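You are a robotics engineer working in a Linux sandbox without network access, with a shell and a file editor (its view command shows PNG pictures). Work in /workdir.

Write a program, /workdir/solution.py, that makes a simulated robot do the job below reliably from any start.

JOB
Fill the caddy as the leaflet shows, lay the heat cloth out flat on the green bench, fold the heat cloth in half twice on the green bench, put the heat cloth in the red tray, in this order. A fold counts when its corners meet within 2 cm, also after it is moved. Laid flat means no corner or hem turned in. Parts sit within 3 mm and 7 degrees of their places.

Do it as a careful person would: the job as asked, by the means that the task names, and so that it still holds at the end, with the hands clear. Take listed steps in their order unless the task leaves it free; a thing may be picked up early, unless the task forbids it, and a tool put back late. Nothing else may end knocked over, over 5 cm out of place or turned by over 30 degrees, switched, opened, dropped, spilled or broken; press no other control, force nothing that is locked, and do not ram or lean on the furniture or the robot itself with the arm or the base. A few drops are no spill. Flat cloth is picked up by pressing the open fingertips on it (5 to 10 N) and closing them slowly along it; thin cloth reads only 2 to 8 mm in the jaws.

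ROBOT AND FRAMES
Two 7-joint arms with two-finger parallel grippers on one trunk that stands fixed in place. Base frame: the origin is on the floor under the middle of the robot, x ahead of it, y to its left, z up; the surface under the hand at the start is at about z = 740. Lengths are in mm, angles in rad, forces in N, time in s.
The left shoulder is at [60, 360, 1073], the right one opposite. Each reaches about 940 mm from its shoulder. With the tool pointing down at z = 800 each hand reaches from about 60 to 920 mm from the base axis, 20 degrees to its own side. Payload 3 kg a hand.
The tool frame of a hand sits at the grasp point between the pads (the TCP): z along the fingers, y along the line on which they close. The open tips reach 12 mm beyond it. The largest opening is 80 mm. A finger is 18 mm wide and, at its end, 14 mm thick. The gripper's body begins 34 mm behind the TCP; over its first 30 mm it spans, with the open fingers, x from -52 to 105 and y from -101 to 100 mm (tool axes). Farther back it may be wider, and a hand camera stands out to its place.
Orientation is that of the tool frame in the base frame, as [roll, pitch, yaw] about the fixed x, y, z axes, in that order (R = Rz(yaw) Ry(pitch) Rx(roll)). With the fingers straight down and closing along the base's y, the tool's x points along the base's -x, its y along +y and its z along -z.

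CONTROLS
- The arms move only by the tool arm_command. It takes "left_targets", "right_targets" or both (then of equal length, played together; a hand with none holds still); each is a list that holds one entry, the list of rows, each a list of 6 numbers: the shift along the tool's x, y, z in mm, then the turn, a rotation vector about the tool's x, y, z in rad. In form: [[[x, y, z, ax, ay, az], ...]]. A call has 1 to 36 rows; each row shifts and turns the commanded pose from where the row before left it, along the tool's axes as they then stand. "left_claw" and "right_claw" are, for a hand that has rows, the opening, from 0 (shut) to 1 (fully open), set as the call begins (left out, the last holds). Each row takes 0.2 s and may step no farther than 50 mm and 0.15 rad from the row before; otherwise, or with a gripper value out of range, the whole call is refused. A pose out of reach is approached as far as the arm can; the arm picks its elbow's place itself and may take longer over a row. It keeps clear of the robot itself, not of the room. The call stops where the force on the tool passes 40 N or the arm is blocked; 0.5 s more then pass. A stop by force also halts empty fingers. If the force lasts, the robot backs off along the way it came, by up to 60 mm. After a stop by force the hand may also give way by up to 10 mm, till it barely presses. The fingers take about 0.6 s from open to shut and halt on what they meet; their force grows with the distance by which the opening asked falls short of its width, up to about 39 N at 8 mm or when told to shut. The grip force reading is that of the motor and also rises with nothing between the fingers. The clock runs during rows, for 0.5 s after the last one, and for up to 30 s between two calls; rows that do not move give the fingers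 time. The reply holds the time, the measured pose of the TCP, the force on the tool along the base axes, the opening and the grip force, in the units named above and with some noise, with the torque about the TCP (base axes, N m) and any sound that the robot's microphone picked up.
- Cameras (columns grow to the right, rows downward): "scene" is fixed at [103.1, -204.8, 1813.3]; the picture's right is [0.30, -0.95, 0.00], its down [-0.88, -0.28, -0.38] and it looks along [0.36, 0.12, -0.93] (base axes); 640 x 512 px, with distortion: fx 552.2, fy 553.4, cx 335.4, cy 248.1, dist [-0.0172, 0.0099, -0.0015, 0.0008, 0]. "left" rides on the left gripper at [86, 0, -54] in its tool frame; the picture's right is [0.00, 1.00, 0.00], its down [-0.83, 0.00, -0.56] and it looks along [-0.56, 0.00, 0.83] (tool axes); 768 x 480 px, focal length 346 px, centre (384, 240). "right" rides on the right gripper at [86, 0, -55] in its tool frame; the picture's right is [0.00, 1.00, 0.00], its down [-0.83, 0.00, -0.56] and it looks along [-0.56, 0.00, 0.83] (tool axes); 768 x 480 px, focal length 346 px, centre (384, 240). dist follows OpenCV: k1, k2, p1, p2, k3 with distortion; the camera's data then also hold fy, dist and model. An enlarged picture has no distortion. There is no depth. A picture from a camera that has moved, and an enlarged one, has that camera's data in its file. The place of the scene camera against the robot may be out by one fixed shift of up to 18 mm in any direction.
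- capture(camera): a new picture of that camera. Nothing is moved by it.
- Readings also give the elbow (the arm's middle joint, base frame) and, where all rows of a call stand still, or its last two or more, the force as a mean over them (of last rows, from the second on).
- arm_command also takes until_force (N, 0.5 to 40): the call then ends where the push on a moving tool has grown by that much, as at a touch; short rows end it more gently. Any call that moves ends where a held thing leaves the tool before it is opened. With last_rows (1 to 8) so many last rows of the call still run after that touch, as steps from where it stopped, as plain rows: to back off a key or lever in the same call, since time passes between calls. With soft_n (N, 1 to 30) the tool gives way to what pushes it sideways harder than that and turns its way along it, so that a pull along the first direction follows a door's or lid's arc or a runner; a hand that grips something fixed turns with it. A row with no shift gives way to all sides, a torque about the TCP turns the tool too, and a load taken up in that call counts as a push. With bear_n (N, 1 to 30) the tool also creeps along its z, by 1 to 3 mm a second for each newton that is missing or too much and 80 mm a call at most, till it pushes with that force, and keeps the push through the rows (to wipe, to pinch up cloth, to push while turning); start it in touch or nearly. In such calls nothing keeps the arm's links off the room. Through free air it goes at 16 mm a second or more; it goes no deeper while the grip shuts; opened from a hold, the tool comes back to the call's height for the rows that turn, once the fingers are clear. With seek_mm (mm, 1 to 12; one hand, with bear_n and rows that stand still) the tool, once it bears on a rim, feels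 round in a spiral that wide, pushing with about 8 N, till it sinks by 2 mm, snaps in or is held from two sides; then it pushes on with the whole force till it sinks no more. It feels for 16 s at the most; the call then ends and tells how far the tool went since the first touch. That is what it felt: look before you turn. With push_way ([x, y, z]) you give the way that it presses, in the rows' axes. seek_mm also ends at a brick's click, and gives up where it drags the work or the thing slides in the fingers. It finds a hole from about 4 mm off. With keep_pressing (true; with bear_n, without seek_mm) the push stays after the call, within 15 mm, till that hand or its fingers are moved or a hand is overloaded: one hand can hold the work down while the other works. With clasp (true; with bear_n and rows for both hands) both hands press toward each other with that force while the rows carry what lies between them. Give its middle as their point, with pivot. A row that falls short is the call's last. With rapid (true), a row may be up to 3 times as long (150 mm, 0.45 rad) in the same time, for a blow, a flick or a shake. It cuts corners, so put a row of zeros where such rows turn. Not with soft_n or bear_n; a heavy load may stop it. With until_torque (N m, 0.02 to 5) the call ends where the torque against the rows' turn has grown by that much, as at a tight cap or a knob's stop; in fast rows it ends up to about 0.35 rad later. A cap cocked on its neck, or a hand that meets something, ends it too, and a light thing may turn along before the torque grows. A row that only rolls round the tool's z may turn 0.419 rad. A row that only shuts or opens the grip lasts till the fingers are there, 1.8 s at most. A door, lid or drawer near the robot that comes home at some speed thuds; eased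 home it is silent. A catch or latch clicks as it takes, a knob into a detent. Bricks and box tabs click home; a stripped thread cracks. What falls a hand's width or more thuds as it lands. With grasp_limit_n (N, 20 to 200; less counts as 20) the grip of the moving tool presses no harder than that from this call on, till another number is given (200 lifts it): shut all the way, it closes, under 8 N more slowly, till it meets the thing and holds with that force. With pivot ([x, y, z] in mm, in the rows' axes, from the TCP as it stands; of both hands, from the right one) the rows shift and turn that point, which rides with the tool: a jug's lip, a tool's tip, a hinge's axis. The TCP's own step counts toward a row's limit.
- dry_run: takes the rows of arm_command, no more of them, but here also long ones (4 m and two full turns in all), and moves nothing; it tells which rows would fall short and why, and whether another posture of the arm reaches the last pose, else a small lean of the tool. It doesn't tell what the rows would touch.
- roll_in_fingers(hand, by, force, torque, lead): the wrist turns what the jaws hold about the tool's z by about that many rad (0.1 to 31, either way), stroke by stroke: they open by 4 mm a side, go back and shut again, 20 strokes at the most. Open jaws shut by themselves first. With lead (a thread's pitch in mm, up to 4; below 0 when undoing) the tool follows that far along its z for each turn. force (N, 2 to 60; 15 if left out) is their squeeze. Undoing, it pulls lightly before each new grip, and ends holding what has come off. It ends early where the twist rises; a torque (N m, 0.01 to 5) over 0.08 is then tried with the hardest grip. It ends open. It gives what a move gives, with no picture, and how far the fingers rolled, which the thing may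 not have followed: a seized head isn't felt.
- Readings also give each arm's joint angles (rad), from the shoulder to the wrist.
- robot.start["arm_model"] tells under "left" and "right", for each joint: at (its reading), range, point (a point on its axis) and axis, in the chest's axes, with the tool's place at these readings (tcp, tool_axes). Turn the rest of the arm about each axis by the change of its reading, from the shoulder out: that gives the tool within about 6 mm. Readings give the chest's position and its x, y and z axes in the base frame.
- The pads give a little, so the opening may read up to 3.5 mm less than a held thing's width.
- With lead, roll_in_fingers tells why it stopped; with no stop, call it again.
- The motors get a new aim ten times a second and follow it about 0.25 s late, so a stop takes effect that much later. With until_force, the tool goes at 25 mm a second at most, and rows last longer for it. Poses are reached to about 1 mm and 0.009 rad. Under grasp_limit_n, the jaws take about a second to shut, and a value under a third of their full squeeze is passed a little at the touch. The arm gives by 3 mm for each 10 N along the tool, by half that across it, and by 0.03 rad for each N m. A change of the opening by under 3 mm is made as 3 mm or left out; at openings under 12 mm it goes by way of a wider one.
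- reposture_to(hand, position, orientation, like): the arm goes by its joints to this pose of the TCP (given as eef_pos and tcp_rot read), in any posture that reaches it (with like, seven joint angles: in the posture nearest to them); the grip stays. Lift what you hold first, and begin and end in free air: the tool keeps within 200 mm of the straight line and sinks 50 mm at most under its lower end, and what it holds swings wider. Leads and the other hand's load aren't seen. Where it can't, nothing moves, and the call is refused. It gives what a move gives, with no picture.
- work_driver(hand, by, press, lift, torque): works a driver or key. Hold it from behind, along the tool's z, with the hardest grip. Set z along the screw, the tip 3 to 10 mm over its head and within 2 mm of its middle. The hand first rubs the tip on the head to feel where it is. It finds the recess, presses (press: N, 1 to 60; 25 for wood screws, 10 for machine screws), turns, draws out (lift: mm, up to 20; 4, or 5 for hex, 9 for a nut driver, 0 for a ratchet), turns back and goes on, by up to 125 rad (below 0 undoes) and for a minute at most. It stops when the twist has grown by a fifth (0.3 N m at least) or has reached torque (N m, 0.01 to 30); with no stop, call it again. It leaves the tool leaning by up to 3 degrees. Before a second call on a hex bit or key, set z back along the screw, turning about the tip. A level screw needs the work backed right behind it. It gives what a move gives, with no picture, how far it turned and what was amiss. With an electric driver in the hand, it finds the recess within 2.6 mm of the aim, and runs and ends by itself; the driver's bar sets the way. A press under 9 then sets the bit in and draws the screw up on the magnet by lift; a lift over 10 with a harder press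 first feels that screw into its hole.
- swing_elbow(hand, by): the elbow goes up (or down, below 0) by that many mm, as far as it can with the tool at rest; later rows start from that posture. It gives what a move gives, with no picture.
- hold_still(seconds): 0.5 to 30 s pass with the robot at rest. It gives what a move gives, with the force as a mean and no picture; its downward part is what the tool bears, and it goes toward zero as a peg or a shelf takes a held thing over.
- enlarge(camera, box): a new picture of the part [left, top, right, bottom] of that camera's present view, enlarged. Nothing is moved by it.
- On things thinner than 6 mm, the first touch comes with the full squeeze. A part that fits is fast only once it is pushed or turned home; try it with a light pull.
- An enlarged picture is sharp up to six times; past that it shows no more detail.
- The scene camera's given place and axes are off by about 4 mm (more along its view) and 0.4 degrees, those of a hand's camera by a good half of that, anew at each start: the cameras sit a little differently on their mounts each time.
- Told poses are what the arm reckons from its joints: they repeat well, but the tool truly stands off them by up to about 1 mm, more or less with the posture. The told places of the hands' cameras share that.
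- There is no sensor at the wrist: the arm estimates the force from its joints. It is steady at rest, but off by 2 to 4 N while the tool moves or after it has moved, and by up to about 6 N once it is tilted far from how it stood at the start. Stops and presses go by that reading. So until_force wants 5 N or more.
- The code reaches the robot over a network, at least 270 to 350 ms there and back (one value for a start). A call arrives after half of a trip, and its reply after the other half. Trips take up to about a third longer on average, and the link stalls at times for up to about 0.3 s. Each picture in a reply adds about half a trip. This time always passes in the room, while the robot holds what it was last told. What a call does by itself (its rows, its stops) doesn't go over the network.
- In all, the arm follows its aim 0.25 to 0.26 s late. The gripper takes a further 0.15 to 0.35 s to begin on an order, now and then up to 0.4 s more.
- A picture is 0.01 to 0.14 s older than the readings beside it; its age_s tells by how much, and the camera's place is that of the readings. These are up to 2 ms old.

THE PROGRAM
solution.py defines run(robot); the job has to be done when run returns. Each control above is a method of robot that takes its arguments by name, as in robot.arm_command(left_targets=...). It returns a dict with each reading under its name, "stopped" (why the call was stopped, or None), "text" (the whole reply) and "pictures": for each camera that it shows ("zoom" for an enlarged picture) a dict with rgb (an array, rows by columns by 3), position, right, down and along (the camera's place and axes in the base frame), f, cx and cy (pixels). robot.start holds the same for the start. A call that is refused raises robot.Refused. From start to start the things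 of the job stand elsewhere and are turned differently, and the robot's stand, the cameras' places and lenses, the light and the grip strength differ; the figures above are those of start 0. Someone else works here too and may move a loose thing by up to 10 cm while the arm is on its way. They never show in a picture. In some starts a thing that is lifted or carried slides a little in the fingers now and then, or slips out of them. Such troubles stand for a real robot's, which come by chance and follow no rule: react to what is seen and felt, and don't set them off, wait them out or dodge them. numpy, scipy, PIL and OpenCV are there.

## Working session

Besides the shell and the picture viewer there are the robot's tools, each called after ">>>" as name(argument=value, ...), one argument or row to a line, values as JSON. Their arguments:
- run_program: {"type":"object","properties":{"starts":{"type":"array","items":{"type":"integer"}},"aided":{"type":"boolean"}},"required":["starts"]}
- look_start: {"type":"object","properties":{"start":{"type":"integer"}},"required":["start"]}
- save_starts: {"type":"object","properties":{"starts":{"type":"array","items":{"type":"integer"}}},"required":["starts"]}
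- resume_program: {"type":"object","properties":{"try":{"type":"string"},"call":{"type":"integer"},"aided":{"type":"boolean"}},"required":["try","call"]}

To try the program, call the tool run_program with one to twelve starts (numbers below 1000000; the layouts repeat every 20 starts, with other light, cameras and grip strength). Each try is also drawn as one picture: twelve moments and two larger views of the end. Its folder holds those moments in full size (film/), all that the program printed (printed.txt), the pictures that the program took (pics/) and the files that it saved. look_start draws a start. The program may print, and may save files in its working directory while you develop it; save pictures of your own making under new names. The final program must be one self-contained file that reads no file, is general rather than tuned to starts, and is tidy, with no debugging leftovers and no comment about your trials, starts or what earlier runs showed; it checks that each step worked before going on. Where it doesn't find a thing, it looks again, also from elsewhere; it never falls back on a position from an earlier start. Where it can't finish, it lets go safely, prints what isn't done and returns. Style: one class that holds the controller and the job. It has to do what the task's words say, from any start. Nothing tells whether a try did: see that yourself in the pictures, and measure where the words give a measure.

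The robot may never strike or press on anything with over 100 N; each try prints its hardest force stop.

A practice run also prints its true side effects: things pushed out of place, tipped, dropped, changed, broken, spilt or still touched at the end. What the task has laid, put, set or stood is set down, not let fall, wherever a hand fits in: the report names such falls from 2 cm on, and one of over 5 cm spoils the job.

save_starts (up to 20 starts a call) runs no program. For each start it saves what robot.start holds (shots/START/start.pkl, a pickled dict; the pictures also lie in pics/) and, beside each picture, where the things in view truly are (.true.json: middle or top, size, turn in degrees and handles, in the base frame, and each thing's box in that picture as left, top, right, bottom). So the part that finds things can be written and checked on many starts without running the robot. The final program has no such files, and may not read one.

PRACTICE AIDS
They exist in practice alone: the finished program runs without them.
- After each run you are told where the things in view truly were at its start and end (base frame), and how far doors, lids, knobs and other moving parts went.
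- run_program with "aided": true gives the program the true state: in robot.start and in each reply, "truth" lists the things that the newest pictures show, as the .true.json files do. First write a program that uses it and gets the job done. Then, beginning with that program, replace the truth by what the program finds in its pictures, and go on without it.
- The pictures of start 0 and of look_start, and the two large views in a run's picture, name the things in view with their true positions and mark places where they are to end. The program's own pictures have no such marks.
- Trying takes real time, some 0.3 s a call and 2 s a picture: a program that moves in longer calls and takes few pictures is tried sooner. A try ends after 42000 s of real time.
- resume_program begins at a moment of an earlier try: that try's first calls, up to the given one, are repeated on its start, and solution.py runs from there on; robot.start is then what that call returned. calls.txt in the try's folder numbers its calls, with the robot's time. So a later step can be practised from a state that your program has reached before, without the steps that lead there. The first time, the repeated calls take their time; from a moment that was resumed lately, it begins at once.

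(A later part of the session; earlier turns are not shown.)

```bash
cd /workdir && ls . src dev && cat build.sh && wc -l src/*.py && cat src/10_vision.py
```

```text
.:
__pycache__
build.sh
data
dev
pics
runs
shots
solution.py
src
start0
v

dev:
V.py
__pycache__
data.py
hooks.py
lay.py
layouts.pkl
lib.py
mont.py
run_caddy.py
run_drop.py
run_look.py
tlay.py
tlying.py
tparts.py
tplan.py
truth.py
tsurvey.py
tv.py

src:
10_vision.py
20_hand.py
30_cloth_vision.py
35_cloth_plans.py
40_control.py
50_caddy.py
#!/bin/bash
# build.sh [dev-run-file]
cd /workdir
if [ -n "$1" ]; then cat src/*.py dev/hooks.py dev/$1.py > solution.py; else cat src/*.py src/final/run.py > solution.py; fi
python -m py_compile solution.py && wc -l solution.py
  500 src/10_vision.py
  159 src/20_hand.py
  109 src/30_cloth_vision.py
  116 src/35_cloth_plans.py
  155 src/40_control.py
  298 src/50_caddy.py
 1337 total
"""Fill the stringer caddy, spread the heat cloth, fold it twice and put it in the red tray.

Lengths are in mm and angles in degrees, in the robot's base frame, unless said otherwise.
"""
from contextlib import suppress
from itertools import combinations, product
from types import SimpleNamespace as Record

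import cv2
import numpy as np
from scipy.ndimage import binary_fill_holes, map_coordinates, minimum_filter1d
from scipy.optimize import least_squares
from scipy.spatial import KDTree
from scipy.spatial.transform import Rotation

BENCH = 740.0
UP = np.array([0.0, 0.0, 1.0])

# The caddy in its own frame: x along the rows, y toward the row of tubes.
CADDY_HALF = (85.0, 55.0)
CADDY_TOP = BENCH + 34
HOLE_FLOOR = BENCH + 8
TUBE_HOLES = [(-63.0, 28.0), (-21.0, 28.0), (21.0, 28.0), (63.0, 28.0)]
DOTS = [(x, 7.0) for x, _ in TUBE_HOLES]
CANDLE_HOLES = [(-60.0, -28.0), (-20.0, -28.0)]
BLOCK_HOLE = (19.0, -28.0)
GLUE_HOLE = (60.0, -28.0)
HOLE_RADII = [11.9] * 4 + [9.7, 9.7, 14.0, 14.9]
TUBE_COLOURS = ('red', 'black', 'blue', 'green')

# Per kind of part: the band of heights that shows its colour, and the heights to grip it at.
TUBE = Record(radius=11.1, height=114.0, band=(101.5, 113.2), grips=(90, 100, 108), square=False)
PARTS = {
    **{colour: TUBE for colour in TUBE_COLOURS},
    'candle': Record(radius=9.0, height=85.0, band=(0.0, 74.8), grips=(58, 65, 72), square=False),
    'block': Record(radius=12.8, height=50.0, band=(0.3, 49.6), grips=(43, 46, 50), square=True),
    'glue': Record(radius=13.8, height=88.0, band=(0.0, 62.0), grips=(57, 61, 65), square=False),
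}

# Ranges of log(red/green), log(blue/green) and log(green), each relative to the bench's own.
COLOURS = {
    'red': ((0.7, 9), (-0.17, 0.5), (-9, 9)),
    'black': ((0.02, 0.4), (0.05, 0.48), (-9, -0.15)),
    'blue': ((-0.5, 0.15), (0.48, 9), (-9, 9)),
    'green': ((-9, 0.02), (-9, -0.27), (-9, 9)),
    'candle': ((0.06, 0.36), (0.01, 0.38), (-0.6, 9)),
    'block': ((0.14, 0.45), (-0.25, 0.2), (-0.85, 9)),
    'glue': ((-9, -0.05), (0.38, 9), (-9, 9)),
    'wood': ((0.35, 0.75), (-0.42, -0.07), (-0.4, 9)),
    'paper': ((0.12, 0.38), (0.0, 0.28), (-0.45, 9)),
    'cloth': ((0.14, 0.62), (-0.35, 0.3), (-9, 9)),
    'bench': ((-0.22, 0.1), (-0.15, 0.27), (-9, 9)),
}


# ---------------------------------------------------------------- geometry

def heading(angle):
    """Level unit vector(s) at the given angle from the x axis."""
    a = np.radians(angle)
    return np.stack([np.cos(a), np.sin(a)], -1)


def bearing(vector):
    return np.degrees(np.arctan2(vector[1], vector[0]))


def wrap(angle, period=360):
    return (angle + period / 2) % period - period / 2


def norm(vector):
    return np.linalg.norm(vector, axis=-1)


def unit(vector):
    return vector / np.maximum(norm(vector), 1e-9)[..., None]


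def across(vector):
    """The level vector turned a quarter turn to the left."""
    return np.stack([-vector[..., 1], vector[..., 0]], -1)


def turned(points, angle):
    points = np.asarray(points, float)
    cos, sin = heading(angle)
    return points * cos + across(points) * sin


def placed(points, pose):
    """Points of a thing's own frame in the base frame, for its pose (x, y, angle)."""
    return turned(points, pose[2]) + np.asarray(pose[:2])


def at(points, height):
    points = np.asarray(points, float)[..., :2]
    return np.concatenate([points, np.broadcast_to(height, points.shape[:-1])[..., None]], -1)


def ring(radius, count=32, square=False):
    """Points on a circle or on a square (radius: a half side or two), and their outward normals."""
    if not square:
        normals = heading(np.arange(count) * 360 / count)
        return normals * radius, normals
    normals = np.repeat(heading(np.arange(4) * 90), count // 4, 0)
    along = np.tile(np.linspace(-0.85, 0.85, count // 4), 4)[:, None]
    return (normals + across(normals) * along) * radius, normals


def box(pose, low, high):
    """The corners of a rectangle that is given in a pose's own frame."""
    return placed([low, (high[0], low[1]), high, (low[0], high[1])], pose)


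def gap(corners, points):
    """How far points lie outside a convex polygon, by its sides; negative inside."""
    normals = unit(across(np.roll(corners, -1, 0) - corners))
    normals *= np.sign(((corners - corners.mean(0)) * normals).sum(1))[:, None]
    return (points[..., :2] @ normals.T - (corners * normals).sum(1)).max(-1)


def grid(low, high, step):
    xs, ys = np.arange(low[0], high[0], step), np.arange(low[1], high[1], step)
    return np.stack(np.meshgrid(xs, ys, indexing='ij'), -1).astype(float)


# ---------------------------------------------------------------- pictures

def tints(rgb):
    """Per pixel: log(red/green), log(blue/green) and log(green)."""
    log = np.log(cv2.GaussianBlur(rgb, (0, 0), 0.8) + 6)
    return np.dstack([log[..., 0] - log[..., 1], log[..., 2] - log[..., 1], log[..., 1]])


def make_view(picture, tool, opening):
    """A picture with its camera, and a mask of the pixels that the hand's own fingers leave free."""
    rgb = picture['rgb'].astype(np.float32)
    axes = np.stack([picture['right'], picture['down'], picture['along']], 1).astype(float)
    view = Record(rgb=rgb, tints=tints(rgb), told=(np.array(picture['position'], float), axes),
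                  focal=picture['f'], centre=np.array([picture['cx'], picture['cy']]) - 0.5,
                  free=np.ones(rgb.shape[:2], np.float32), cast=None, maps={})
    mount(view, np.zeros(6))
    section = [(-3, 15), (17, 15), (17, -7), (29, -23), (29, -40), (8, -40), (-3, -7)]
    for side in (-1, 1):
        finger = [(x, side * (opening / 2 + y), z) for x in (-13, 13) for y, z in section]
        hide(view, tool[0] + tool[1].apply(finger))
    return view


def hide(view, points):
    """Leave the part of a picture that a convex thing covers out of all measuring."""
    if ((points - view.position) @ view.axes[:, 2]).min() > 5:
        cv2.fillConvexPoly(view.free, cv2.convexHull(project(view, points).astype(np.int32)), 0)


def mount(view, error):
    """Set the camera's place from the told one and its mounting error (shift in mm, turn in rad)."""
    position, axes = view.told
    view.position = position + axes @ error[:3]
    view.axes = axes @ Rotation.from_rotvec(error[3:]).as_matrix()


def project(view, points):
    local = (points - view.position) @ view.axes
    return view.centre + view.focal * local[..., :2] / np.maximum(local[..., 2:], 1.0)


def unproject(view, pixels, height):
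    """Where the rays through the pixels meet the level plane at that height."""
    rays = at((pixels - view.centre) / view.focal, 1.0) @ view.axes.T
    reach = (height - view.position[2]) / np.minimum(rays[..., 2], -1e-3)
    return view.position[:2] + rays[..., :2] * reach[..., None]


def sample(view, image, points):
    """The image's values at points of the room; zero outside the picture."""
    pixels = project(view, points).astype(np.float32).reshape(-1, 2)
    padded = np.concatenate([pixels, np.zeros((-len(pixels) % 1024, 2), np.float32)])
    values = cv2.remap(image, padded.reshape(-1, 1024, 2), None, cv2.INTER_LINEAR)
    return values.reshape(len(padded), -1)[:len(pixels)].reshape(points.shape[:-1] + image.shape[2:])


def colour_cast(views):
    """The tints of the bench, which fills most of the work area, where it mirrors the sky least."""
    area = at(grid((380, -250), (700, 500), 6), BENCH)
    seen = np.concatenate([sample(v, v.tints, area)[sample(v, v.free, area) > 0.99] for v in views])
    rough = np.median(seen[seen[:, 0] < np.percentile(seen[:, 0], 40)], 0)
    seen = seen[(np.abs(seen - rough) < (0.15, 0.3, 9)).all(1)]
    return np.median(seen[seen[:, 1] < np.percentile(seen[:, 1], 30)], 0)


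def coloured(view, name):
    """Per pixel, from 0 to 1, how well it has the named colour."""
    if name not in view.maps:
        low, high = np.array(COLOURS[name]).T
        relative = view.tints - view.cast
        inside = np.minimum(relative - low, high - relative) / (0.06, 0.06, 0.2) + 0.5
        view.maps[name] = np.clip(inside.min(-1), 0, 1).astype(np.float32)
    return view.maps[name]


def blend(views, name, points):
    """The mean match with a colour at the points over the views, and how many views see them."""
    seen = [sample(v, v.free, points) for v in views]
    total = sum(sample(v, coloured(v, name), points) * s for v, s in zip(views, seen))
    return total / np.maximum(sum(seen), 0.5), sum(seen)


def grown(mask, radius):
    """A mask grown by a radius in cells, or shrunk where that is negative."""
    if radius < 0:
        return ~grown(~mask, -radius)
    return cv2.distanceTransform(np.uint8(~mask), cv2.DIST_L2, cv2.DIST_MASK_PRECISE) <= radius


def opened(mask, radius):
    return grown(grown(mask, -radius), radius)


def largest(mask):
    """The largest connected part of a mask."""
    count, labels, stats, _ = cv2.connectedComponentsWithStats(np.uint8(mask))
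    return labels == 1 + stats[1:, cv2.CC_STAT_AREA].argmax() if count > 1 else mask


def match_pattern(cells, maps, pattern, angles):
    """The pose at which a level pattern best fits maps of the cells, and that fit from 0 to 1.

    For points of its own frame, the pattern gives one set of weights, for or against, for each map.
    """
    step = cells[1, 0, 0] - cells[0, 0, 0]
    count = int(230 / step)
    patch = grid((-count, -count), (count + 1, count + 1), 1) * step
    best = (None, -1.0)
    for angle in angles:
        scores = 1
        for values, weights in zip(maps, pattern(turned(patch, -angle))):
            kernel = (weights / np.abs(weights).sum()).astype(np.float32)
            scores *= 0.5 + cv2.filter2D(np.float32(values - 0.5), -1, kernel, borderType=cv2.BORDER_CONSTANT)
        if scores.max() > best[1]:
            best = (np.append(cells.reshape(-1, 2)[scores.argmax()], angle), float(scores.max()))
    return best


def match_colour(views, name, heights, weights, cells, angles, bench):
    """The pose on the bench at which a level pattern of weights best fits a colour seen at all heights."""
    blends = [blend(views, name, at(cells, height)) for height in heights]
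    colour = np.min([np.where(seen > 0.5, match, 0.5) for match, seen in blends], 0) * (gap(bench, cells) < -10)
    return match_pattern(cells, [colour], lambda points: [weights(points)], angles)[0]


def find_edges(view, points, normals, reach, darker=False):
    """Along each level normal, the offset of the strongest edge within reach, and its strength."""
    pixel = np.median(norm(points - view.position)) / view.focal
    step = max(pixel / 2, reach / 24)
    offsets = np.arange(-int(reach / step) - 3, int(reach / step) + 4) * step
    line = points[:, None] + at(normals, 0.0)[:, None] * offsets[:, None]
    colours = cv2.GaussianBlur(sample(view, view.rgb, line), (0, 1), 1.5)
    change = (colours[:, 4:] - colours[:, :-4]) / (colours.mean((1, 2))[:, None, None] + 20)
    strength = norm(change) + (0 if darker else 2 * norm(change - change.mean(-1, keepdims=True)))
    if darker:
        strength *= change.sum(-1) < 0
    rows, peak = np.arange(len(points)), 1 + strength[:, 1:-1].argmax(1)
    before, top, after = (strength[rows, peak + i] for i in (-1, 0, 1))
    shift = np.clip((after - before) / (2 * (2 * top - before - after) + 1e-9), -1, 1)
    usable = (sample(view, view.free, line).min(1) > 0.99) & (top >= np.maximum(before, after))
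    return offsets[peak + 2] + shift * step, top * usable


def fit_outline(views, outline, pose, reaches, darker=False):
    """Move a pose till outline(view, pose) lies on edges. Also gives the seen share that does."""
    pose = np.array(pose, float)
    for reach in reaches:
        rows, offsets, weights = [], [], []
        for view in views:
            points, normals = outline(view, pose)
            offset, strength = find_edges(view, points, normals, reach, darker)
            lever = np.radians((across(points[:, :2] - pose[:2]) * normals).sum(1))
            rows.append(np.column_stack([normals, lever]))
            offsets.append(offset)
            weights.append(np.clip(strength / 0.15 - 0.3, 0, 1))
        rows, offsets, weights = map(np.concatenate, (rows, offsets, weights))
        change = np.zeros(3)
        for width in np.geomspace(reach, reach / 6, 6):
            robust = weights / (1 + ((offsets - rows @ change) / width) ** 2) ** 2
            change = np.linalg.solve((rows.T * robust) @ rows + 1e-3 * np.eye(3), (rows.T * robust) @ offsets)
        pose += change
    seen = sum(sample(view, view.free, outline(view, pose)[0]).sum() for view in views)
    on_edge = (weights > 0.3) & (np.abs(offsets - rows @ change) < reach / 2)
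    return pose, float(on_edge.sum() / max(seen, len(on_edge) / 4))


# ---------------------------------------------------------------- the caddy and the parts

def caddy_outline(_, pose):
    """The edges of the caddy's top face, with normals that point away from the bare wood."""
    rings = [ring(np.array(CADDY_HALF), 64, square=True)]
    centres = TUBE_HOLES + CANDLE_HOLES + [BLOCK_HOLE, GLUE_HOLE] + DOTS
    for centre, radius in zip(centres, HOLE_RADII + [4.5] * 4):
        points, normals = ring(radius, 24 if radius > 5 else 12, square=centre == BLOCK_HOLE)
        rings.append((points + centre, -normals))
    points, normals = (np.concatenate(each) for each in zip(*rings))
    return at(placed(points, pose), CADDY_TOP), turned(normals, pose[2])


def caddy_weights(points):
    outside = (np.abs(points) - CADDY_HALF).max(-1)
    weights = 1.0 * (outside < 0) - 1.0 * ((outside >= 0) & (outside < 12))
    for centre, radius in zip(TUBE_HOLES + CANDLE_HOLES + [BLOCK_HOLE, GLUE_HOLE], HOLE_RADII):
        weights[norm(points - centre) < radius] = -2
    return weights


def find_caddy(views, bench, low, high):
    """The caddy's pose within an area, and the share of its edges that is seen there."""
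    rough = match_colour(views, 'wood', [CADDY_TOP], caddy_weights, grid(low, high, 3), range(0, 360, 6), bench)
    fits = [fit_outline(views, caddy_outline, rough + (0, 0, turn), (7, 5, 3, 2), True) for turn in (0, 180)]
    return max(fits, key=lambda fit: fit[1])


def calibrate(views, pose):
    """The camera's mounting error and the caddy's pose from close views of the caddy, or None."""
    def misfit(values):
        points, normals = caddy_outline(None, values[6:9])
        points = points[:, :2] + values[9] * normals  # blur makes the bright wood look a little wider
        errors = [values[:6] / (1, 1, 2, 0.0017, 0.0017, 0.0017)]  # the mount is never far out
        for view, (pixels, good) in zip(views, edges):
            mount(view, values[:6])
            errors.append(((unproject(view, pixels, CADDY_TOP) - points) * normals).sum(1)[good])
        return np.concatenate(errors)

    values = np.r_[np.zeros(6), pose, 0]
    for reach, limit in ((4.0, 4.0), (2.0, 1.5), (2.0, 0.8)):
        edges = []
        for view in views:
            mount(view, values[:6])
            points, normals = caddy_outline(view, fit_outline([view], caddy_outline, pose, (8, 5, 3, 2), True)[0])
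            offset, strength = find_edges(view, points, normals, reach, True)
            good = (strength > 0.1) & (np.abs(offset) < limit)
            edges.append((project(view, points + at(normals, 0.0) * offset[:, None]), good))
        values = least_squares(misfit, values, x_scale=[1] * 3 + [0.003] * 3 + [1] * 4).x
    sound = np.mean([good for _, good in edges]) > 0.6 and np.median(np.abs(misfit(values))) < 0.3
    return (values[:6], values[6:9]) if sound else None


def dot_colours(views, pose):
    """The colour of the dot beside each tube hole."""
    points = at(placed(DOTS, pose), CADDY_TOP)
    red, blue, green = (blend(views, name, points)[0] for name in ('red', 'blue', 'green'))
    names = ['black'] * 4
    for name, match in (('red', red), ('blue', blue), ('green', green)):
        names[int(match.argmax())] = name
    return names


def part_outline(view, part, places, angle=0.0, foot=BENCH):
    """The outline of the coloured band of upright parts as a view sees it: points and normals."""
    places = np.asarray(places, float)[..., None, :]
    points, normals = (turned(each, angle) for each in ring(part.radius, 24, part.square))
    away = unit(places - view.position[:2])
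    low, high = foot + np.array(part.band)
    heights = np.where((normals * (places + points - view.position[:2])).sum(-1) > 0, high, low)
    rims = at(places + points, heights)
    normals = np.broadcast_to(normals, rims.shape[:-1] + (2,))
    if part.square or high - low < 20:
        return rims, normals
    sides = np.concatenate([across(away)] * 4 + [-across(away)] * 4, -2)
    flanks = at(places + sides * part.radius, np.tile(np.linspace(low, high, 6)[1:5], 2))
    return np.concatenate([rims, flanks], -2), np.concatenate([normals, sides], -2)


def part_scores(views, name, places, angle=0.0, foot=BENCH):
    """For each place, from about 0 to 1, how well the views agree that the part stands there."""
    total = count = 0
    for view in views:
        points, normals = part_outline(view, PARTS[name], places, angle, foot)
        margin = np.clip(2.5 * norm(points[0, 0] - view.position) / view.focal, 1.5, 3.5)
        inner, outer = (points + at(normals, 0.0) * offset for offset in (-margin, margin))
        seen = sample(view, view.free, outer) * sample(view, view.free, inner)
        step = norm((sample(view, view.tints, inner) - sample(view, view.tints, outer)) / (0.12, 0.12, 0.45))
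        inside, outside = (sample(view, coloured(view, name), each) for each in (inner, outer))
        if name == 'glue':  # its nozzle and label are white
            inside = np.maximum(inside, 0.6 * sample(view, coloured(view, 'candle'), inner))
        total = total + inside * (1 - 0.5 * outside) * np.minimum(step, 1) * seen
        count = count + seen
    support = total / np.maximum(count, min(len(views), 2) * 0.8)
    weakest = support[..., :24].reshape(-1, 4, 6).mean(-1).min(-1)
    return 0.6 * support.mean(-1) + 0.4 * weakest


def find_parts(views, name, places, count=1, apart=22, foot=BENCH):
    """The likeliest of the places for an upright part, as (pose, score), best first."""
    part = PARTS[name]
    for share, probes in ((0.1, 2), (0.35, 6)):
        rim = at(places[:, None] + ring(part.radius - 3.5, probes)[0], foot + part.band[1])
        places = places[blend(views, name, rim)[0].mean(-1) > share] if len(places) else places
    if not len(places):
        return []
    angles = np.arange(0, 90, 10) if part.square else [0]
    scores = np.array([part_scores(views, name, places, angle, foot) for angle in angles])
    if name in ('block', 'candle') and apart > part.radius:  # folds of the cloth can look like these
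        around = at(places[:, None] + ring(part.radius + 14, 12)[0], foot + part.band[1])
        scores *= 1 - 0.7 * blend(views, 'cloth', around)[0].mean(-1)
    found = []
    for _ in range(count):
        turn, index = np.unravel_index(scores.argmax(), scores.shape)
        found.append((np.append(places[index], angles[turn]), float(scores[turn, index])))
        scores[:, norm(places - places[index]) < apart] = 0
    return found


def fit_part(view, name, pose, foot=BENCH):
    """The exact pose of a part near a rough one, and from 0 to 1 how sure that is."""
    def outline(seen_from, trial):
        return part_outline(seen_from, PARTS[name], trial[:2], trial[2], foot)

    found = find_parts([view], name, grid(pose[:2] - 9, pose[:2] + 9.5, 1).reshape(-1, 2), 3, 4, foot)
    fits = [fit_outline([view], outline, rough, (3, 2, 1.2)) for rough in [pose] + [each for each, _ in found]]
    return max(((fit, 0.6 * share + 0.4 * part_scores([view], name, fit[None, :2], fit[2], foot)[0])
                for fit, share in fits), key=lambda fit: fit[1])


def top_shows(views, name, pose, foot):
    """From 0 to 1, how well the top of an upright part has its colour."""
    rim = placed(ring(PARTS[name].radius - 4, 8)[0], pose)
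    return blend(views, name, at(rim, foot + PARTS[name].band[1]))[0].mean()


def find_lying(views, name, cells, allowed=True):
    """The pose of the middle of a part that lies on the bench, and how well it fits there."""
    part = PARTS[name]
    half = np.array([part.band[1] / 2, part.radius])
    points = at(cells, BENCH + part.radius)
    colour, seen = blend(views, name, points)
    mean = sum(sample(v, v.tints - v.cast, points) * sample(v, v.free, points)[..., None] for v in views)
    levels = np.uint8(np.clip(128 + mean / np.maximum(seen, 0.5)[..., None] * (100, 100, 30), 0, 255))
    around = cv2.medianBlur(levels, 2 * int(45 / (cells[1, 0, 0] - cells[0, 0, 0])) + 1)
    stands_out = np.clip(norm(levels - np.float32(around)) / 10 - 0.6, 0, 1)

    def pattern(local):
        outside = (np.abs(local) - half).max(-1)
        band = (outside < -1) & (local[..., 0] > part.band[0] - half[0])
        return 1.0 * (outside < -1), -1.0 * ((outside > 2) & (outside < 9)), 1.0 * band

    def outline(_, pose):
        rim, normals = ring(half, 48, square=True)
        return at(placed(rim, pose), BENCH + part.radius), turned(normals, pose[2])

    pose, score = match_pattern(cells, [stands_out, stands_out, colour * allowed], pattern, range(0, 360, 6))
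    return fit_outline(views, outline, pose, (4, 3, 2))[0], score


def top_forward(view, name, pose):
    """The pose of a lying part, turned so that it points from its foot to its cap, wick or nozzle."""
    part = PARTS[name]

    def top_likeness(trial):
        patch = grid((-24, -15), (14, 15.1), 0.5) + (part.band[1] / 2, 0)
        colours = sample(view, np.log(view.rgb + 10), at(placed(patch, trial), BENCH + part.radius))
        if part is TUBE:  # the cap ends in a step of colour
            profile = colours[:, 14:47].mean(1)
            return norm(profile[20:38] - profile[14:32]).max()
        profile, side = colours[53:61].mean(0), 7 if name == 'candle' else 22
        return max(min(norm(profile[i] - profile[i - side]), norm(profile[i] - profile[i + side]))
                   for i in range(26, 35))

    return max((pose, pose + (0, 0, 180)), key=top_likeness)


def find_leaflet(views, bench):
    """The middle of the leaflet's front foot, with the direction in which it leans back."""
    def weights(points):
        depth, side = points[..., 0], np.abs(points[..., 1])
        foot, before = (depth > 0) & (depth < 12), (depth < 0) & (depth > -14)
        return 1.0 * (foot & (side < 205)) - (before & (side < 225)) - 2 * (foot & (side > 215))
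    cells = grid((450, -450), (1000, 800), 4)
    return match_colour(views, 'paper', [BENCH + 3], weights, cells, range(-40, 41, 2), bench)


def find_tray(views, bench):
    def weights(points):
        outside = np.abs(points).max(-1) - 115
        return 1.0 * ((outside < 0) & (outside > -30)) - ((outside >= 0) & (outside < 20))
    cells = grid((200, -750), (900, 100), 3)
    return match_colour(views, 'red', [BENCH + 2, BENCH + 30], weights, cells, range(-44, 46, 2), bench)


def find_bench(views):
    """The corners of the part of the green bench that the views show."""
    cells = grid((150, -800), (1150, 800), 5)
    green = opened(blend(views, 'bench', at(cells, BENCH))[0] > 0.6, 4)
    top = cells[green & largest(grown(green, 6))].astype(np.float32)
    return cv2.boxPoints(cv2.minAreaRect(top)).astype(float)


def heap(views, cells):
    """The cells that the cloth covers: its colour, over more room than any part takes."""
    step = cells[1, 0, 0] - cells[0, 0, 0]
    return grown(opened(blend(views, 'cloth', at(cells, BENCH + 10))[0] > 0.5, 24 / step), 12 / step)
```

```bash
cd /workdir && cat src/20_hand.py src/30_cloth_vision.py src/35_cloth_plans.py
```

```text
# ---------------------------------------------------------------- the hand and its ways
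# A tool pose is (x, y, z, yaw, pitch, roll). With all angles zero the fingers point down, close
# along y, and the camera is on the robot's side. Pitch leans the wrist away from the camera.

DOWN = Rotation.from_euler('y', 180, degrees=True)
SHOULDERS = {'left': np.array([60.0, 360.0, 1073.0]), 'right': np.array([60.0, -360.0, 1073.0])}
WRIST_REACH = (292.0, 768.0)
PARKED = np.array([400.0, -480.0, 1080.0, 20.0, 0.0, 0.0])  # the right hand, out of the way
LEAFLET_TOP = BENCH + 265
CARRY = HOLE_FLOOR + TUBE.height + 28  # height at which the foot of a part clears all others


def orientation(poses):
    return Rotation.from_euler('ZYX', np.asarray(poses, float)[..., 3:], degrees=True) * DOWN


def tool_pose(place, height, yaw=0.0, pitch=0.0, roll=0.0):
    return np.array([place[0], place[1], height, yaw, pitch, roll], float)


def raised(poses, height):
    poses = np.array(poses, float)
    poses[..., 2] = height
    return poses


def pose_with(point, place, pose):
    """The pose, shifted so that a point of the tool's frame comes to a place."""
    return np.r_[place - orientation(pose).apply(point), pose[3:]]


def rows_between(poses):
    """The rows of a command that leads through the poses."""
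    turns = orientation(poses)
    back = turns[:-1].inv()
    return np.hstack([back.apply(np.diff(poses[:, :3], axis=0)), (back * turns[1:]).as_rotvec()]).tolist()


def wrist_offset(hand, poses):
    """From the shoulder to the wrist."""
    return poses[..., :3] - 210 * orientation(poses).apply(UP) - SHOULDERS[hand]


def strain(hand, poses):
    """How far poses go beyond the arm's easy range, in mm of reach or degrees of twist."""
    offset = wrist_offset(hand, poses)
    twist = (poses[..., 3] - bearing(offset.T)) * (1 if hand == 'left' else -1)
    return np.max([WRIST_REACH[0] - norm(offset), norm(offset) - WRIST_REACH[1], -200 - twist, twist - 110], 0)


def within_reach(hand, poses):
    """The poses, shifted toward or away from the shoulder as far as the arm needs it."""
    offset = wrist_offset(hand, poses)
    low, high = (np.sqrt(np.maximum(limit ** 2 - offset[:, 2] ** 2, 0)) for limit in WRIST_REACH)
    level = norm(offset[:, :2])
    poses = poses.copy()
    poses[:, :2] += unit(offset[:, :2]) * (np.clip(level, low, high) - level)[:, None]
    return poses


def clearance(poses, opening, points):
    """For each pose, how near the hand comes to any of the points; negative where it covers one."""
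    half = opening / 2
    boxes = np.array([  # spans along the tool's x, sideways from its middle, and behind the TCP
        (-9, 9, half, half + 14, -12, 6), (-9, 9, half, half + 17, 6, 12), (-9, 9, half, half + 21, 12, 17),
        (-10, 10, half, half + 26, 17, 35), (-21, 21, -1e3, 101, 34, 100), (-27, 27, -1e3, 101, 55, 100),
        (-52, 0, -1e3, 17, 44, 100), (0, 80, -1e3, 17, 69, 100), (75, 106, -1e3, 16, 49, 100),
        (-58, 58, -1e3, 58, 100, 280)], np.float32)
    poses = np.atleast_2d(poses)
    nearest = np.full(len(poses), 60.0)
    for index, (pose, axes) in enumerate(zip(poses, orientation(poses).as_matrix())):
        local = ((points - pose[:3]) @ axes * (1, 1, -1)).astype(np.float32)
        local[:, 1] = np.abs(local[:, 1])
        local = local[(np.abs(local[:, :2]).max(1) < 150) & (local[:, 2] > -50), None]
        if len(local):
            outside = np.maximum(boxes[:, ::2] - local, local - boxes[:, 1::2])
            nearest[index] = (norm(np.maximum(outside, 0)) + np.minimum(outside.max(-1), 0)).min()
    return nearest


def part_points(name, pose, foot=BENCH):
    """Points on the surface of an upright part."""
    part = PARTS[name]
    rim = placed(ring(part.radius, 16, part.square)[0], pose)
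    top = part.height if name in TUBE_COLOURS else part.band[1]
    layers = [at(rim, foot + height) for height in np.arange(top, 20, -9)]
    return np.vstack(layers + [at([pose] * 3, foot + np.linspace(top, part.height, 3))])


def caddy_points(pose):
    return at(placed(grid((-85, -55), (86, 56), 10).reshape(-1, 2), pose), CADDY_TOP)


def leaflet_points(pose):
    points = grid((0, -216), (193, 217), 12).reshape(-1, 2)
    heights = np.interp(points[:, 0], (0, 136, 160, 193), (BENCH + 15, LEAFLET_TOP, LEAFLET_TOP, BENCH + 15))
    return at(placed(points, pose), heights)


def tray_points(pose):
    return at(placed(ring(115, 80, square=True)[0], pose), BENCH + 30)


def grip_options(name, pose, height, pitch, shift, opening, points):
    """The tool poses within reach that hold a standing part, with the room that each leaves."""
    yaws = pose[2] + np.arange(-450, 451, 90 if PARTS[name].square else 5)
    poses = np.column_stack([at(pose[:2] + heading(yaws) * shift, height), yaws, 0 * yaws + pitch, 0 * yaws])
    strains = np.maximum(strain('left', poses), strain('left', poses + (0, 0, 70, 0, 0, 0)))
    poses, strains = poses[strains < 0], strains[strains < 0]
    room = clearance(poses, opening, points[norm(points[:, :2] - pose[:2]) < 230]) if len(poses) else strains
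    return poses, room, 0.02 * np.maximum(strains + 30, 0)


def plan_transfers(name, start, goal, floor, points):
    """Ways to take a part from one pose to another, best first.

    The hand keeps its lean, so that the part stays upright. A deep grip holds best; where neighbours
    leave no room for it, it is higher or off centre, or ends a little above the floor of the hole.
    """
    part = PARTS[name]
    shifts, drops = ((0, -4, 4), (0, 6, 12, 16) if floor > BENCH else (0,)) if part.square else ((0,), (0,))
    plans = []
    for grip, pitch, shift, drop in product(part.grips, range(-30, 31, 10), shifts, drops):
        base = 0.15 * (grip - part.grips[0]) + max(0.04 * pitch, -0.08 * pitch) + 0.2 * abs(shift) + 0.13 * drop
        if len(plans) >= 8 and base > sorted(plan.cost for plan in plans)[7]:
            continue
        picks, pick_room, pick_cost = grip_options(name, start, BENCH + grip, pitch, shift,
                                                   2 * part.radius + 14, points)
        places, room, cost = grip_options(name, goal, floor + drop + grip, pitch, shift, 2 * part.radius + 3, points)
        pick_cost = pick_cost + 0.06 * np.maximum(12 - pick_room, 0) ** 2 + 1e3 * (pick_room < 2)
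        cost = cost + 0.25 * np.maximum(3 - room, 0) ** 2 + 1e3 * (room < -4)
        costs = base + pick_cost[:, None] + cost + 0.003 * np.abs(picks[:, 3:4] - places[:, 3])
        if costs.size and costs.min() < 1e3:
            pick, place = np.unravel_index(costs.argmin(), costs.shape)
            plans.append(Record(pick=picks[pick], place=places[place], shift=shift, drop=drop, cost=costs.min(),
                                room=(pick_room[pick], room[place]), carry=CARRY + grip))
    return sorted(plans, key=lambda plan: plan.cost)[:8]


def plan_rightings(name, pose, points):
    """Ways to grip a part that lies, best first, each with the pitch at which the hand sets it down.

    A hand that leans far enough can stand the part up. Otherwise it only takes it to a better place.
    """
    part = PARTS[name]
    middle, plans = part.band[1] / 2, []
    for turn, pitch, share in product(range(-540, 541, 180), (-27, -14, 0, 15, 30, 48), (0.45, 0.6, 0.75)):
        place = placed((2 * middle * share - middle, 0), pose)
        pick = tool_pose(place, BENCH + 17 - 2 * (pitch == 0), pose[2] + turn, pitch)
        upright = pitch == (-27 if turn % 360 else 48)
        room = clearance(pick, 2 * part.radius + 16, points)[0] if strain('left', pick) < 0 else -1
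        if room > 2:
            foot = at(placed((-middle, 0), pose), BENCH + part.radius) if upright else at(place, BENCH)
            plans.append(Record(pick=pick, foot=foot, upright=upright,
                                pitch=pitch + upright * (90 if turn % 360 else -90),
                                cost=abs(share - 0.6) * 10 - min(room, 12) - 8 * upright))
    return sorted(plans, key=lambda plan: plan.cost)[:8]


# ---------------------------------------------------------------- seeing the cloth

CLOTH = 330.0
CLOTH_TOP = BENCH + 1.5


def height_map(views, cells):
    """The height of the surface over each cell, from where the grain of the views agrees best."""
    def smooth(image, width):
        return cv2.GaussianBlur(image, (0, 0), width)

    grains = []
    for view in views:
        grey = np.log(view.rgb.mean(-1) + 10)
        grain = smooth(grey, 0.8) - smooth(grey, 3.0)
        grains.append(np.dstack([grain / np.sqrt(smooth(grain ** 2, 3.0) + 1e-5), view.free]))
    levels = np.r_[np.arange(-3, 15, 1.0), np.arange(15, 70, 2.0)]
    agreement = []
    for level in levels:
        seen = [sample(view, grain, at(cells, BENCH + level)) for view, grain in zip(views, grains)]
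        pairs = [(one[..., 1] * other[..., 1], one[..., 0] * other[..., 0]) for one, other in combinations(seen, 2)]
        agreement.append(smooth(sum(free * match for free, match in pairs), 3.0)
                         / np.maximum(smooth(sum(free for free, _ in pairs), 3.0), 0.5))
    return np.float32(levels[np.argmax(agreement, 0)]), np.max(agreement, 0)


def outline_of(mask, cells, spacing=2.0):
    """The border of a mask as evenly spaced points, counterclockwise."""
    border = max(cv2.findContours(np.uint8(mask), cv2.RETR_EXTERNAL, cv2.CHAIN_APPROX_NONE)[0], key=len)[:, 0]
    points = cells[border[:, 1], border[:, 0]]
    points = sum(np.roll(points, shift, 0) * weight for shift, weight in ((-1, 0.25), (0, 0.5), (1, 0.25)))
    if cv2.contourArea(np.float32(points), oriented=True) < 0:
        points = points[::-1]
    lengths = np.r_[0, np.cumsum(norm(np.diff(points, axis=0)))]
    return np.column_stack([np.interp(np.arange(0, lengths[-1], spacing), lengths, axis) for axis in points.T])


def find_cloth(views, cells, allowed):
    """The cloth as the views show it: its mask, heights, outline and share of its full area. Or None."""
    step = cells[1, 0, 0] - cells[0, 0, 0]
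    colour, _ = blend(views, 'cloth', at(cells, CLOTH_TOP))
    mask = largest(opened(binary_fill_holes((colour > 0.6) & allowed), 2 / step))
    if mask.sum() * step ** 2 < 0.05 * CLOTH ** 2:
        return None
    heights = cv2.medianBlur(height_map(views, cells)[0], 5)
    return Record(cells=cells, mask=mask, heights=heights, outline=outline_of(mask, cells),
                  centre=cells[mask].mean(0), share=mask.sum() * step ** 2 / CLOTH ** 2)


def value_at(cloth, values, points):
    """The values of a map of the cloth's cells at points."""
    indices = (points - cloth.cells[0, 0]) / (cloth.cells[1, 0, 0] - cloth.cells[0, 0, 0])
    return map_coordinates(np.float32(values), np.moveaxis(indices, -1, 0), order=1)


def height_near(cloth, place, radius, percentile=70):
    near = cloth.mask & (norm(cloth.cells - place) < radius)
    return float(np.percentile(cloth.heights[near], percentile)) if near.any() else 0.0


def meeting(first, second):
    """Where two lines meet, each given by a point and a direction."""
    normal = across(second[1])
    slope = first[1] @ normal
    return first[0] + first[1] * ((second[0] - first[0]) @ normal) / (slope if abs(slope) > 1e-6 else 1e-6)


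def find_tips(cloth):
    """The tips of the cloth's outline, each with its two hems and how much it looks like a true corner."""
    outline = cloth.outline
    back, ahead = (np.roll(outline, shift, 0) - outline for shift in (11, -11))
    angles = (bearing(back.T) - bearing(ahead.T)) % 360
    tips = []
    for index in np.flatnonzero((angles == minimum_filter1d(angles, 21, mode='wrap')) & (angles < 150)):
        arms = [outline[(index + way * np.arange(4, 19)) % len(outline)] for way in (1, -1)]
        lines = [(arm.mean(0), unit(arm[-5:].mean(0) - arm[:5].mean(0))) for arm in arms]
        bend = max(np.ptp((arm - point) @ across(way)) for arm, (point, way) in zip(arms, lines))
        blunt = norm(meeting(*lines) - outline[index])
        inward = heading(bearing(ahead[index]) + angles[index] / 2)
        height = height_near(cloth, outline[index] + inward * 14, 14)
        likeness = (np.interp(angles[index], (30, 75, 103, 125, 150), (0.7, 1, 1, 0.4, 0.2))
                    * np.interp(height, (4, 10, 25), (1, 0.6, 0.35)) * np.interp(bend, (2, 8), (1, 0.6))
                    * np.interp(blunt, (3, 9), (1, 0.6)))
        tips.append(Record(place=meeting(*lines) if blunt < 4 else outline[index], hems=[way for _, way in lines],
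                           inward=inward, angle=angles[index], height=height, bend=bend, blunt=blunt,
                           likeness=likeness))
    return tips


def fit_quadrangle(outline):
    """The four-sided shape that an outline follows: its corners, counterclockwise, and how far the
    outline falls short of each corner and of each side."""
    corners = cv2.boxPoints(cv2.minAreaRect(np.float32(outline))).astype(float)
    if cv2.contourArea(np.float32(corners), oriented=True) < 0:
        corners = corners[::-1]
    for reach in (25, 8, 4):
        lines, dents = [], []
        for start, end in zip(corners, np.roll(corners, -1, 0)):
            way, length = unit(end - start), norm(end - start)
            along, inside = (outline - start) @ way, (outline - start) @ across(way)
            side = (along > 20) & (along < length - 20) & (inside < 70)
            near = side & (np.abs(inside) < reach)
            slope, offset = np.polyfit(along[near], inside[near], 1) if near.sum() > 20 else (0, 0)
            lines.append((start + across(way) * offset, unit(way + across(way) * slope)))
            dents.append(inside[side].max(initial=0))
        corners = np.array([meeting(lines[index - 1], lines[index]) for index in range(4)])
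    return corners, np.array([norm(outline - corner).min() for corner in corners]), np.array(dents)


# ---------------------------------------------------------------- planning for the cloth
# A pinch has a place, an opening, and the direction along which it raises a ridge of cloth.

FINGERTIP = np.array([0.0, 0.0, 12.0])
OUTWARD = {'left': -90.0, 'right': 90.0}  # yaws at which the hands face each other, cameras outward
HANG = 1120.0   # height from which the cloth hangs free
INSET = 15.0    # how far from a side of the cloth the fingers take it


def tip_pinch(cloth, tip, toward):
    """The pinch for a tip of the outline. A flat or blunt one is taken by its hem, others from both sides."""
    side = 1 if tip.hems[0] @ unit(toward - tip.place) > tip.hems[1] @ unit(toward - tip.place) else -1
    hem = tip.hems[side < 0]
    inward = across(hem) * side
    flat = max(tip.height, height_near(cloth, tip.place + hem * INSET + inward * 41, 9)) < 6
    if flat and 70 < tip.angle < 115 and tip.bend < 4:
        return Record(place=tip.place + hem * INSET + inward * 16, along=bearing(hem), opening=36, roll=2.0 * side)
    if tip.angle > 118:
        along = across(tip.inward) * np.sign(across(tip.inward) @ (toward - tip.place))
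        return Record(place=tip.place + tip.inward * 18, along=bearing(along), opening=44,
                      roll=3.0 * np.sign(across(along) @ tip.inward))
    middle = tip.place + tip.inward * np.interp(tip.angle, (45, 118), (26, 16))
    offsets = np.arange(-34.0, 35)
    covered = offsets[value_at(cloth, cloth.mask, middle + across(tip.inward) * offsets[:, None]) > 0.5]
    low, high = covered.min(initial=0), covered.max(initial=0)
    return Record(place=middle + across(tip.inward) * (low + high) / 2, along=bearing(tip.inward),
                  opening=np.clip(high - low + 18, 36, 76), roll=0.0)


def hand_points(pose):
    """Points on the bulky parts of a hand."""
    body = [(x, y, -z) for x in (-27, 27) for y in range(-100, 101, 25) for z in (35, 100)]
    rest = [(x, 0, -z) for x in (-52, 106) for z in (48, 100)] + [(*point, -180) for point in ring(58, 12)[0]]
    return pose[:3] + orientation(pose).apply(body + rest)


def bench_pose(hand, place, yaw, roll, opening, points):
    """The most upright pose with the fingertips on the bench that is in reach and clear, and its cost."""
    best = (None, np.inf)
    for pitch in (0, -8, 8, -16, 16, -24, 24, 32):
        tips = at(place, BENCH + 9 * abs(np.sin(np.radians(pitch))))
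        pose = pose_with(FINGERTIP, tips, tool_pose(place, 0, yaw, pitch, roll))
        if 0.25 * abs(pitch) < best[1] and strain(hand, np.array([pose, raised(pose, 900)])).max() < 0:
            room = clearance(pose, opening, points)[0]
            cost = 0.25 * abs(pitch) + 0.7 * max(15 - room, 0)
            if room > 3 and cost < best[1]:
                best = (pose, cost)
    return best


def air_pose(hand, place, height, yaw):
    """A pose in the air, leaning no more than the arm's reach needs."""
    leans = sorted(product(range(-40, 41, 10), repeat=2), key=lambda lean: np.hypot(*lean))
    poses = np.array([tool_pose(place, height, yaw, *lean) for lean in leans])
    return poses[np.maximum(strain(hand, poses), 0).argmin()]


def pinch_plans(pinches, points):
    """Ways to make one or two pinches, best first: the pose of each hand, its pinch, and a cost."""
    plans = []
    for hands in (['left', 'right'], ['right', 'left']):
        held = dict(zip(hands, pinches))
        options = []
        for hand, pinch in held.items():
            other = held.get('right' if hand == 'left' else 'left')
            line = bearing(other.place - pinch.place) if other else pinch.along
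            natural = OUTWARD[hand] + wrap(line - OUTWARD[hand]) + wrap(pinch.along - line)
            options.append([])
            for turn in (0, -180, 180):
                roll = pinch.roll * (-1 if turn else 1)
                pose, cost = bench_pose(hand, pinch.place, natural + turn, roll, pinch.opening, points)
                if pose is not None:
                    cost += 0.08 * abs(turn) * bool(other) + 4 * (wrap(line - OUTWARD[hand]) / 90) ** 2
                    options[-1].append((pose, cost))
        for choice in product(*options):
            poses = [pose for pose, _ in choice]
            if len(poses) == 1 or clearance(poses[0], 80, hand_points(poses[1]))[0] > 20:
                plans.append(Record(poses=dict(zip(hands, poses)), pinches=held, cost=sum(c for _, c in choice)))
    return sorted(plans, key=lambda plan: plan.cost)


def tip_pairs(cloth, tips):
    """Pairs of tips, those first that are likeliest to be the two ends of one hem."""
    def worth(pair):
        first, second = pair
        span = second.place - first.place
        one_sided = abs(np.sign((cloth.cells[cloth.mask] - first.place) @ across(span)).mean())
        return (first.likeness + second.likeness + 0.5 * one_sided
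                + np.interp(norm(span), (140, 290, 340, 360), (0, 0.6, 0.6, -0.4)))

    return sorted((pair for pair in combinations(tips, 2) if norm(pair[0].place - pair[1].place) > 140),
                  key=worth, reverse=True)


def work_square(room_at, points):
    """The pose at which the spread cloth has most room while both hands reach its corners, and that room."""
    centres = grid((330, -330), (800, 200), 10).reshape(-1, 2)
    area = np.vstack([ring(1.0, 56, square=True)[0], grid((-1, -1), (1.1, 1.1), 0.4).reshape(-1, 2)]) * CLOTH / 2
    spots = {hand: np.array([(-1, y), (1, y)]) * (CLOTH / 2 - INSET) for hand, y in (('left', 1), ('right', -1))}
    found = []
    for angle in range(-30, 31, 5):
        room = room_at(centres[:, None] + turned(area, angle)).min(1)
        cost = 0.2 * abs(angle) + np.interp(room, (-200, 15, 35, 70), (700, 25, 5, 0))
        for hand, corners in spots.items():
            level = norm(centres[:, None] + turned(corners, angle) - SHOULDERS[hand][:2])
            cost += 0.15 * np.maximum(level.max(1) - 680, 0) + 0.15 * np.maximum(350 - level.min(1), 0)
        found += [(cost[index], np.append(centres[index], angle), room[index]) for index in np.argsort(cost)[:40]]

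    def full_cost(candidate):
        cost, pose, _ = candidate
        return cost + sum(min(bench_pose(hand, place, OUTWARD[hand] + pose[2], 0, 40, points)[1], 40)
                          for hand, corners in spots.items() for place in placed(corners, pose))

    return min(sorted(found, key=lambda candidate: candidate[0])[:200], key=full_cost)[1:]
```

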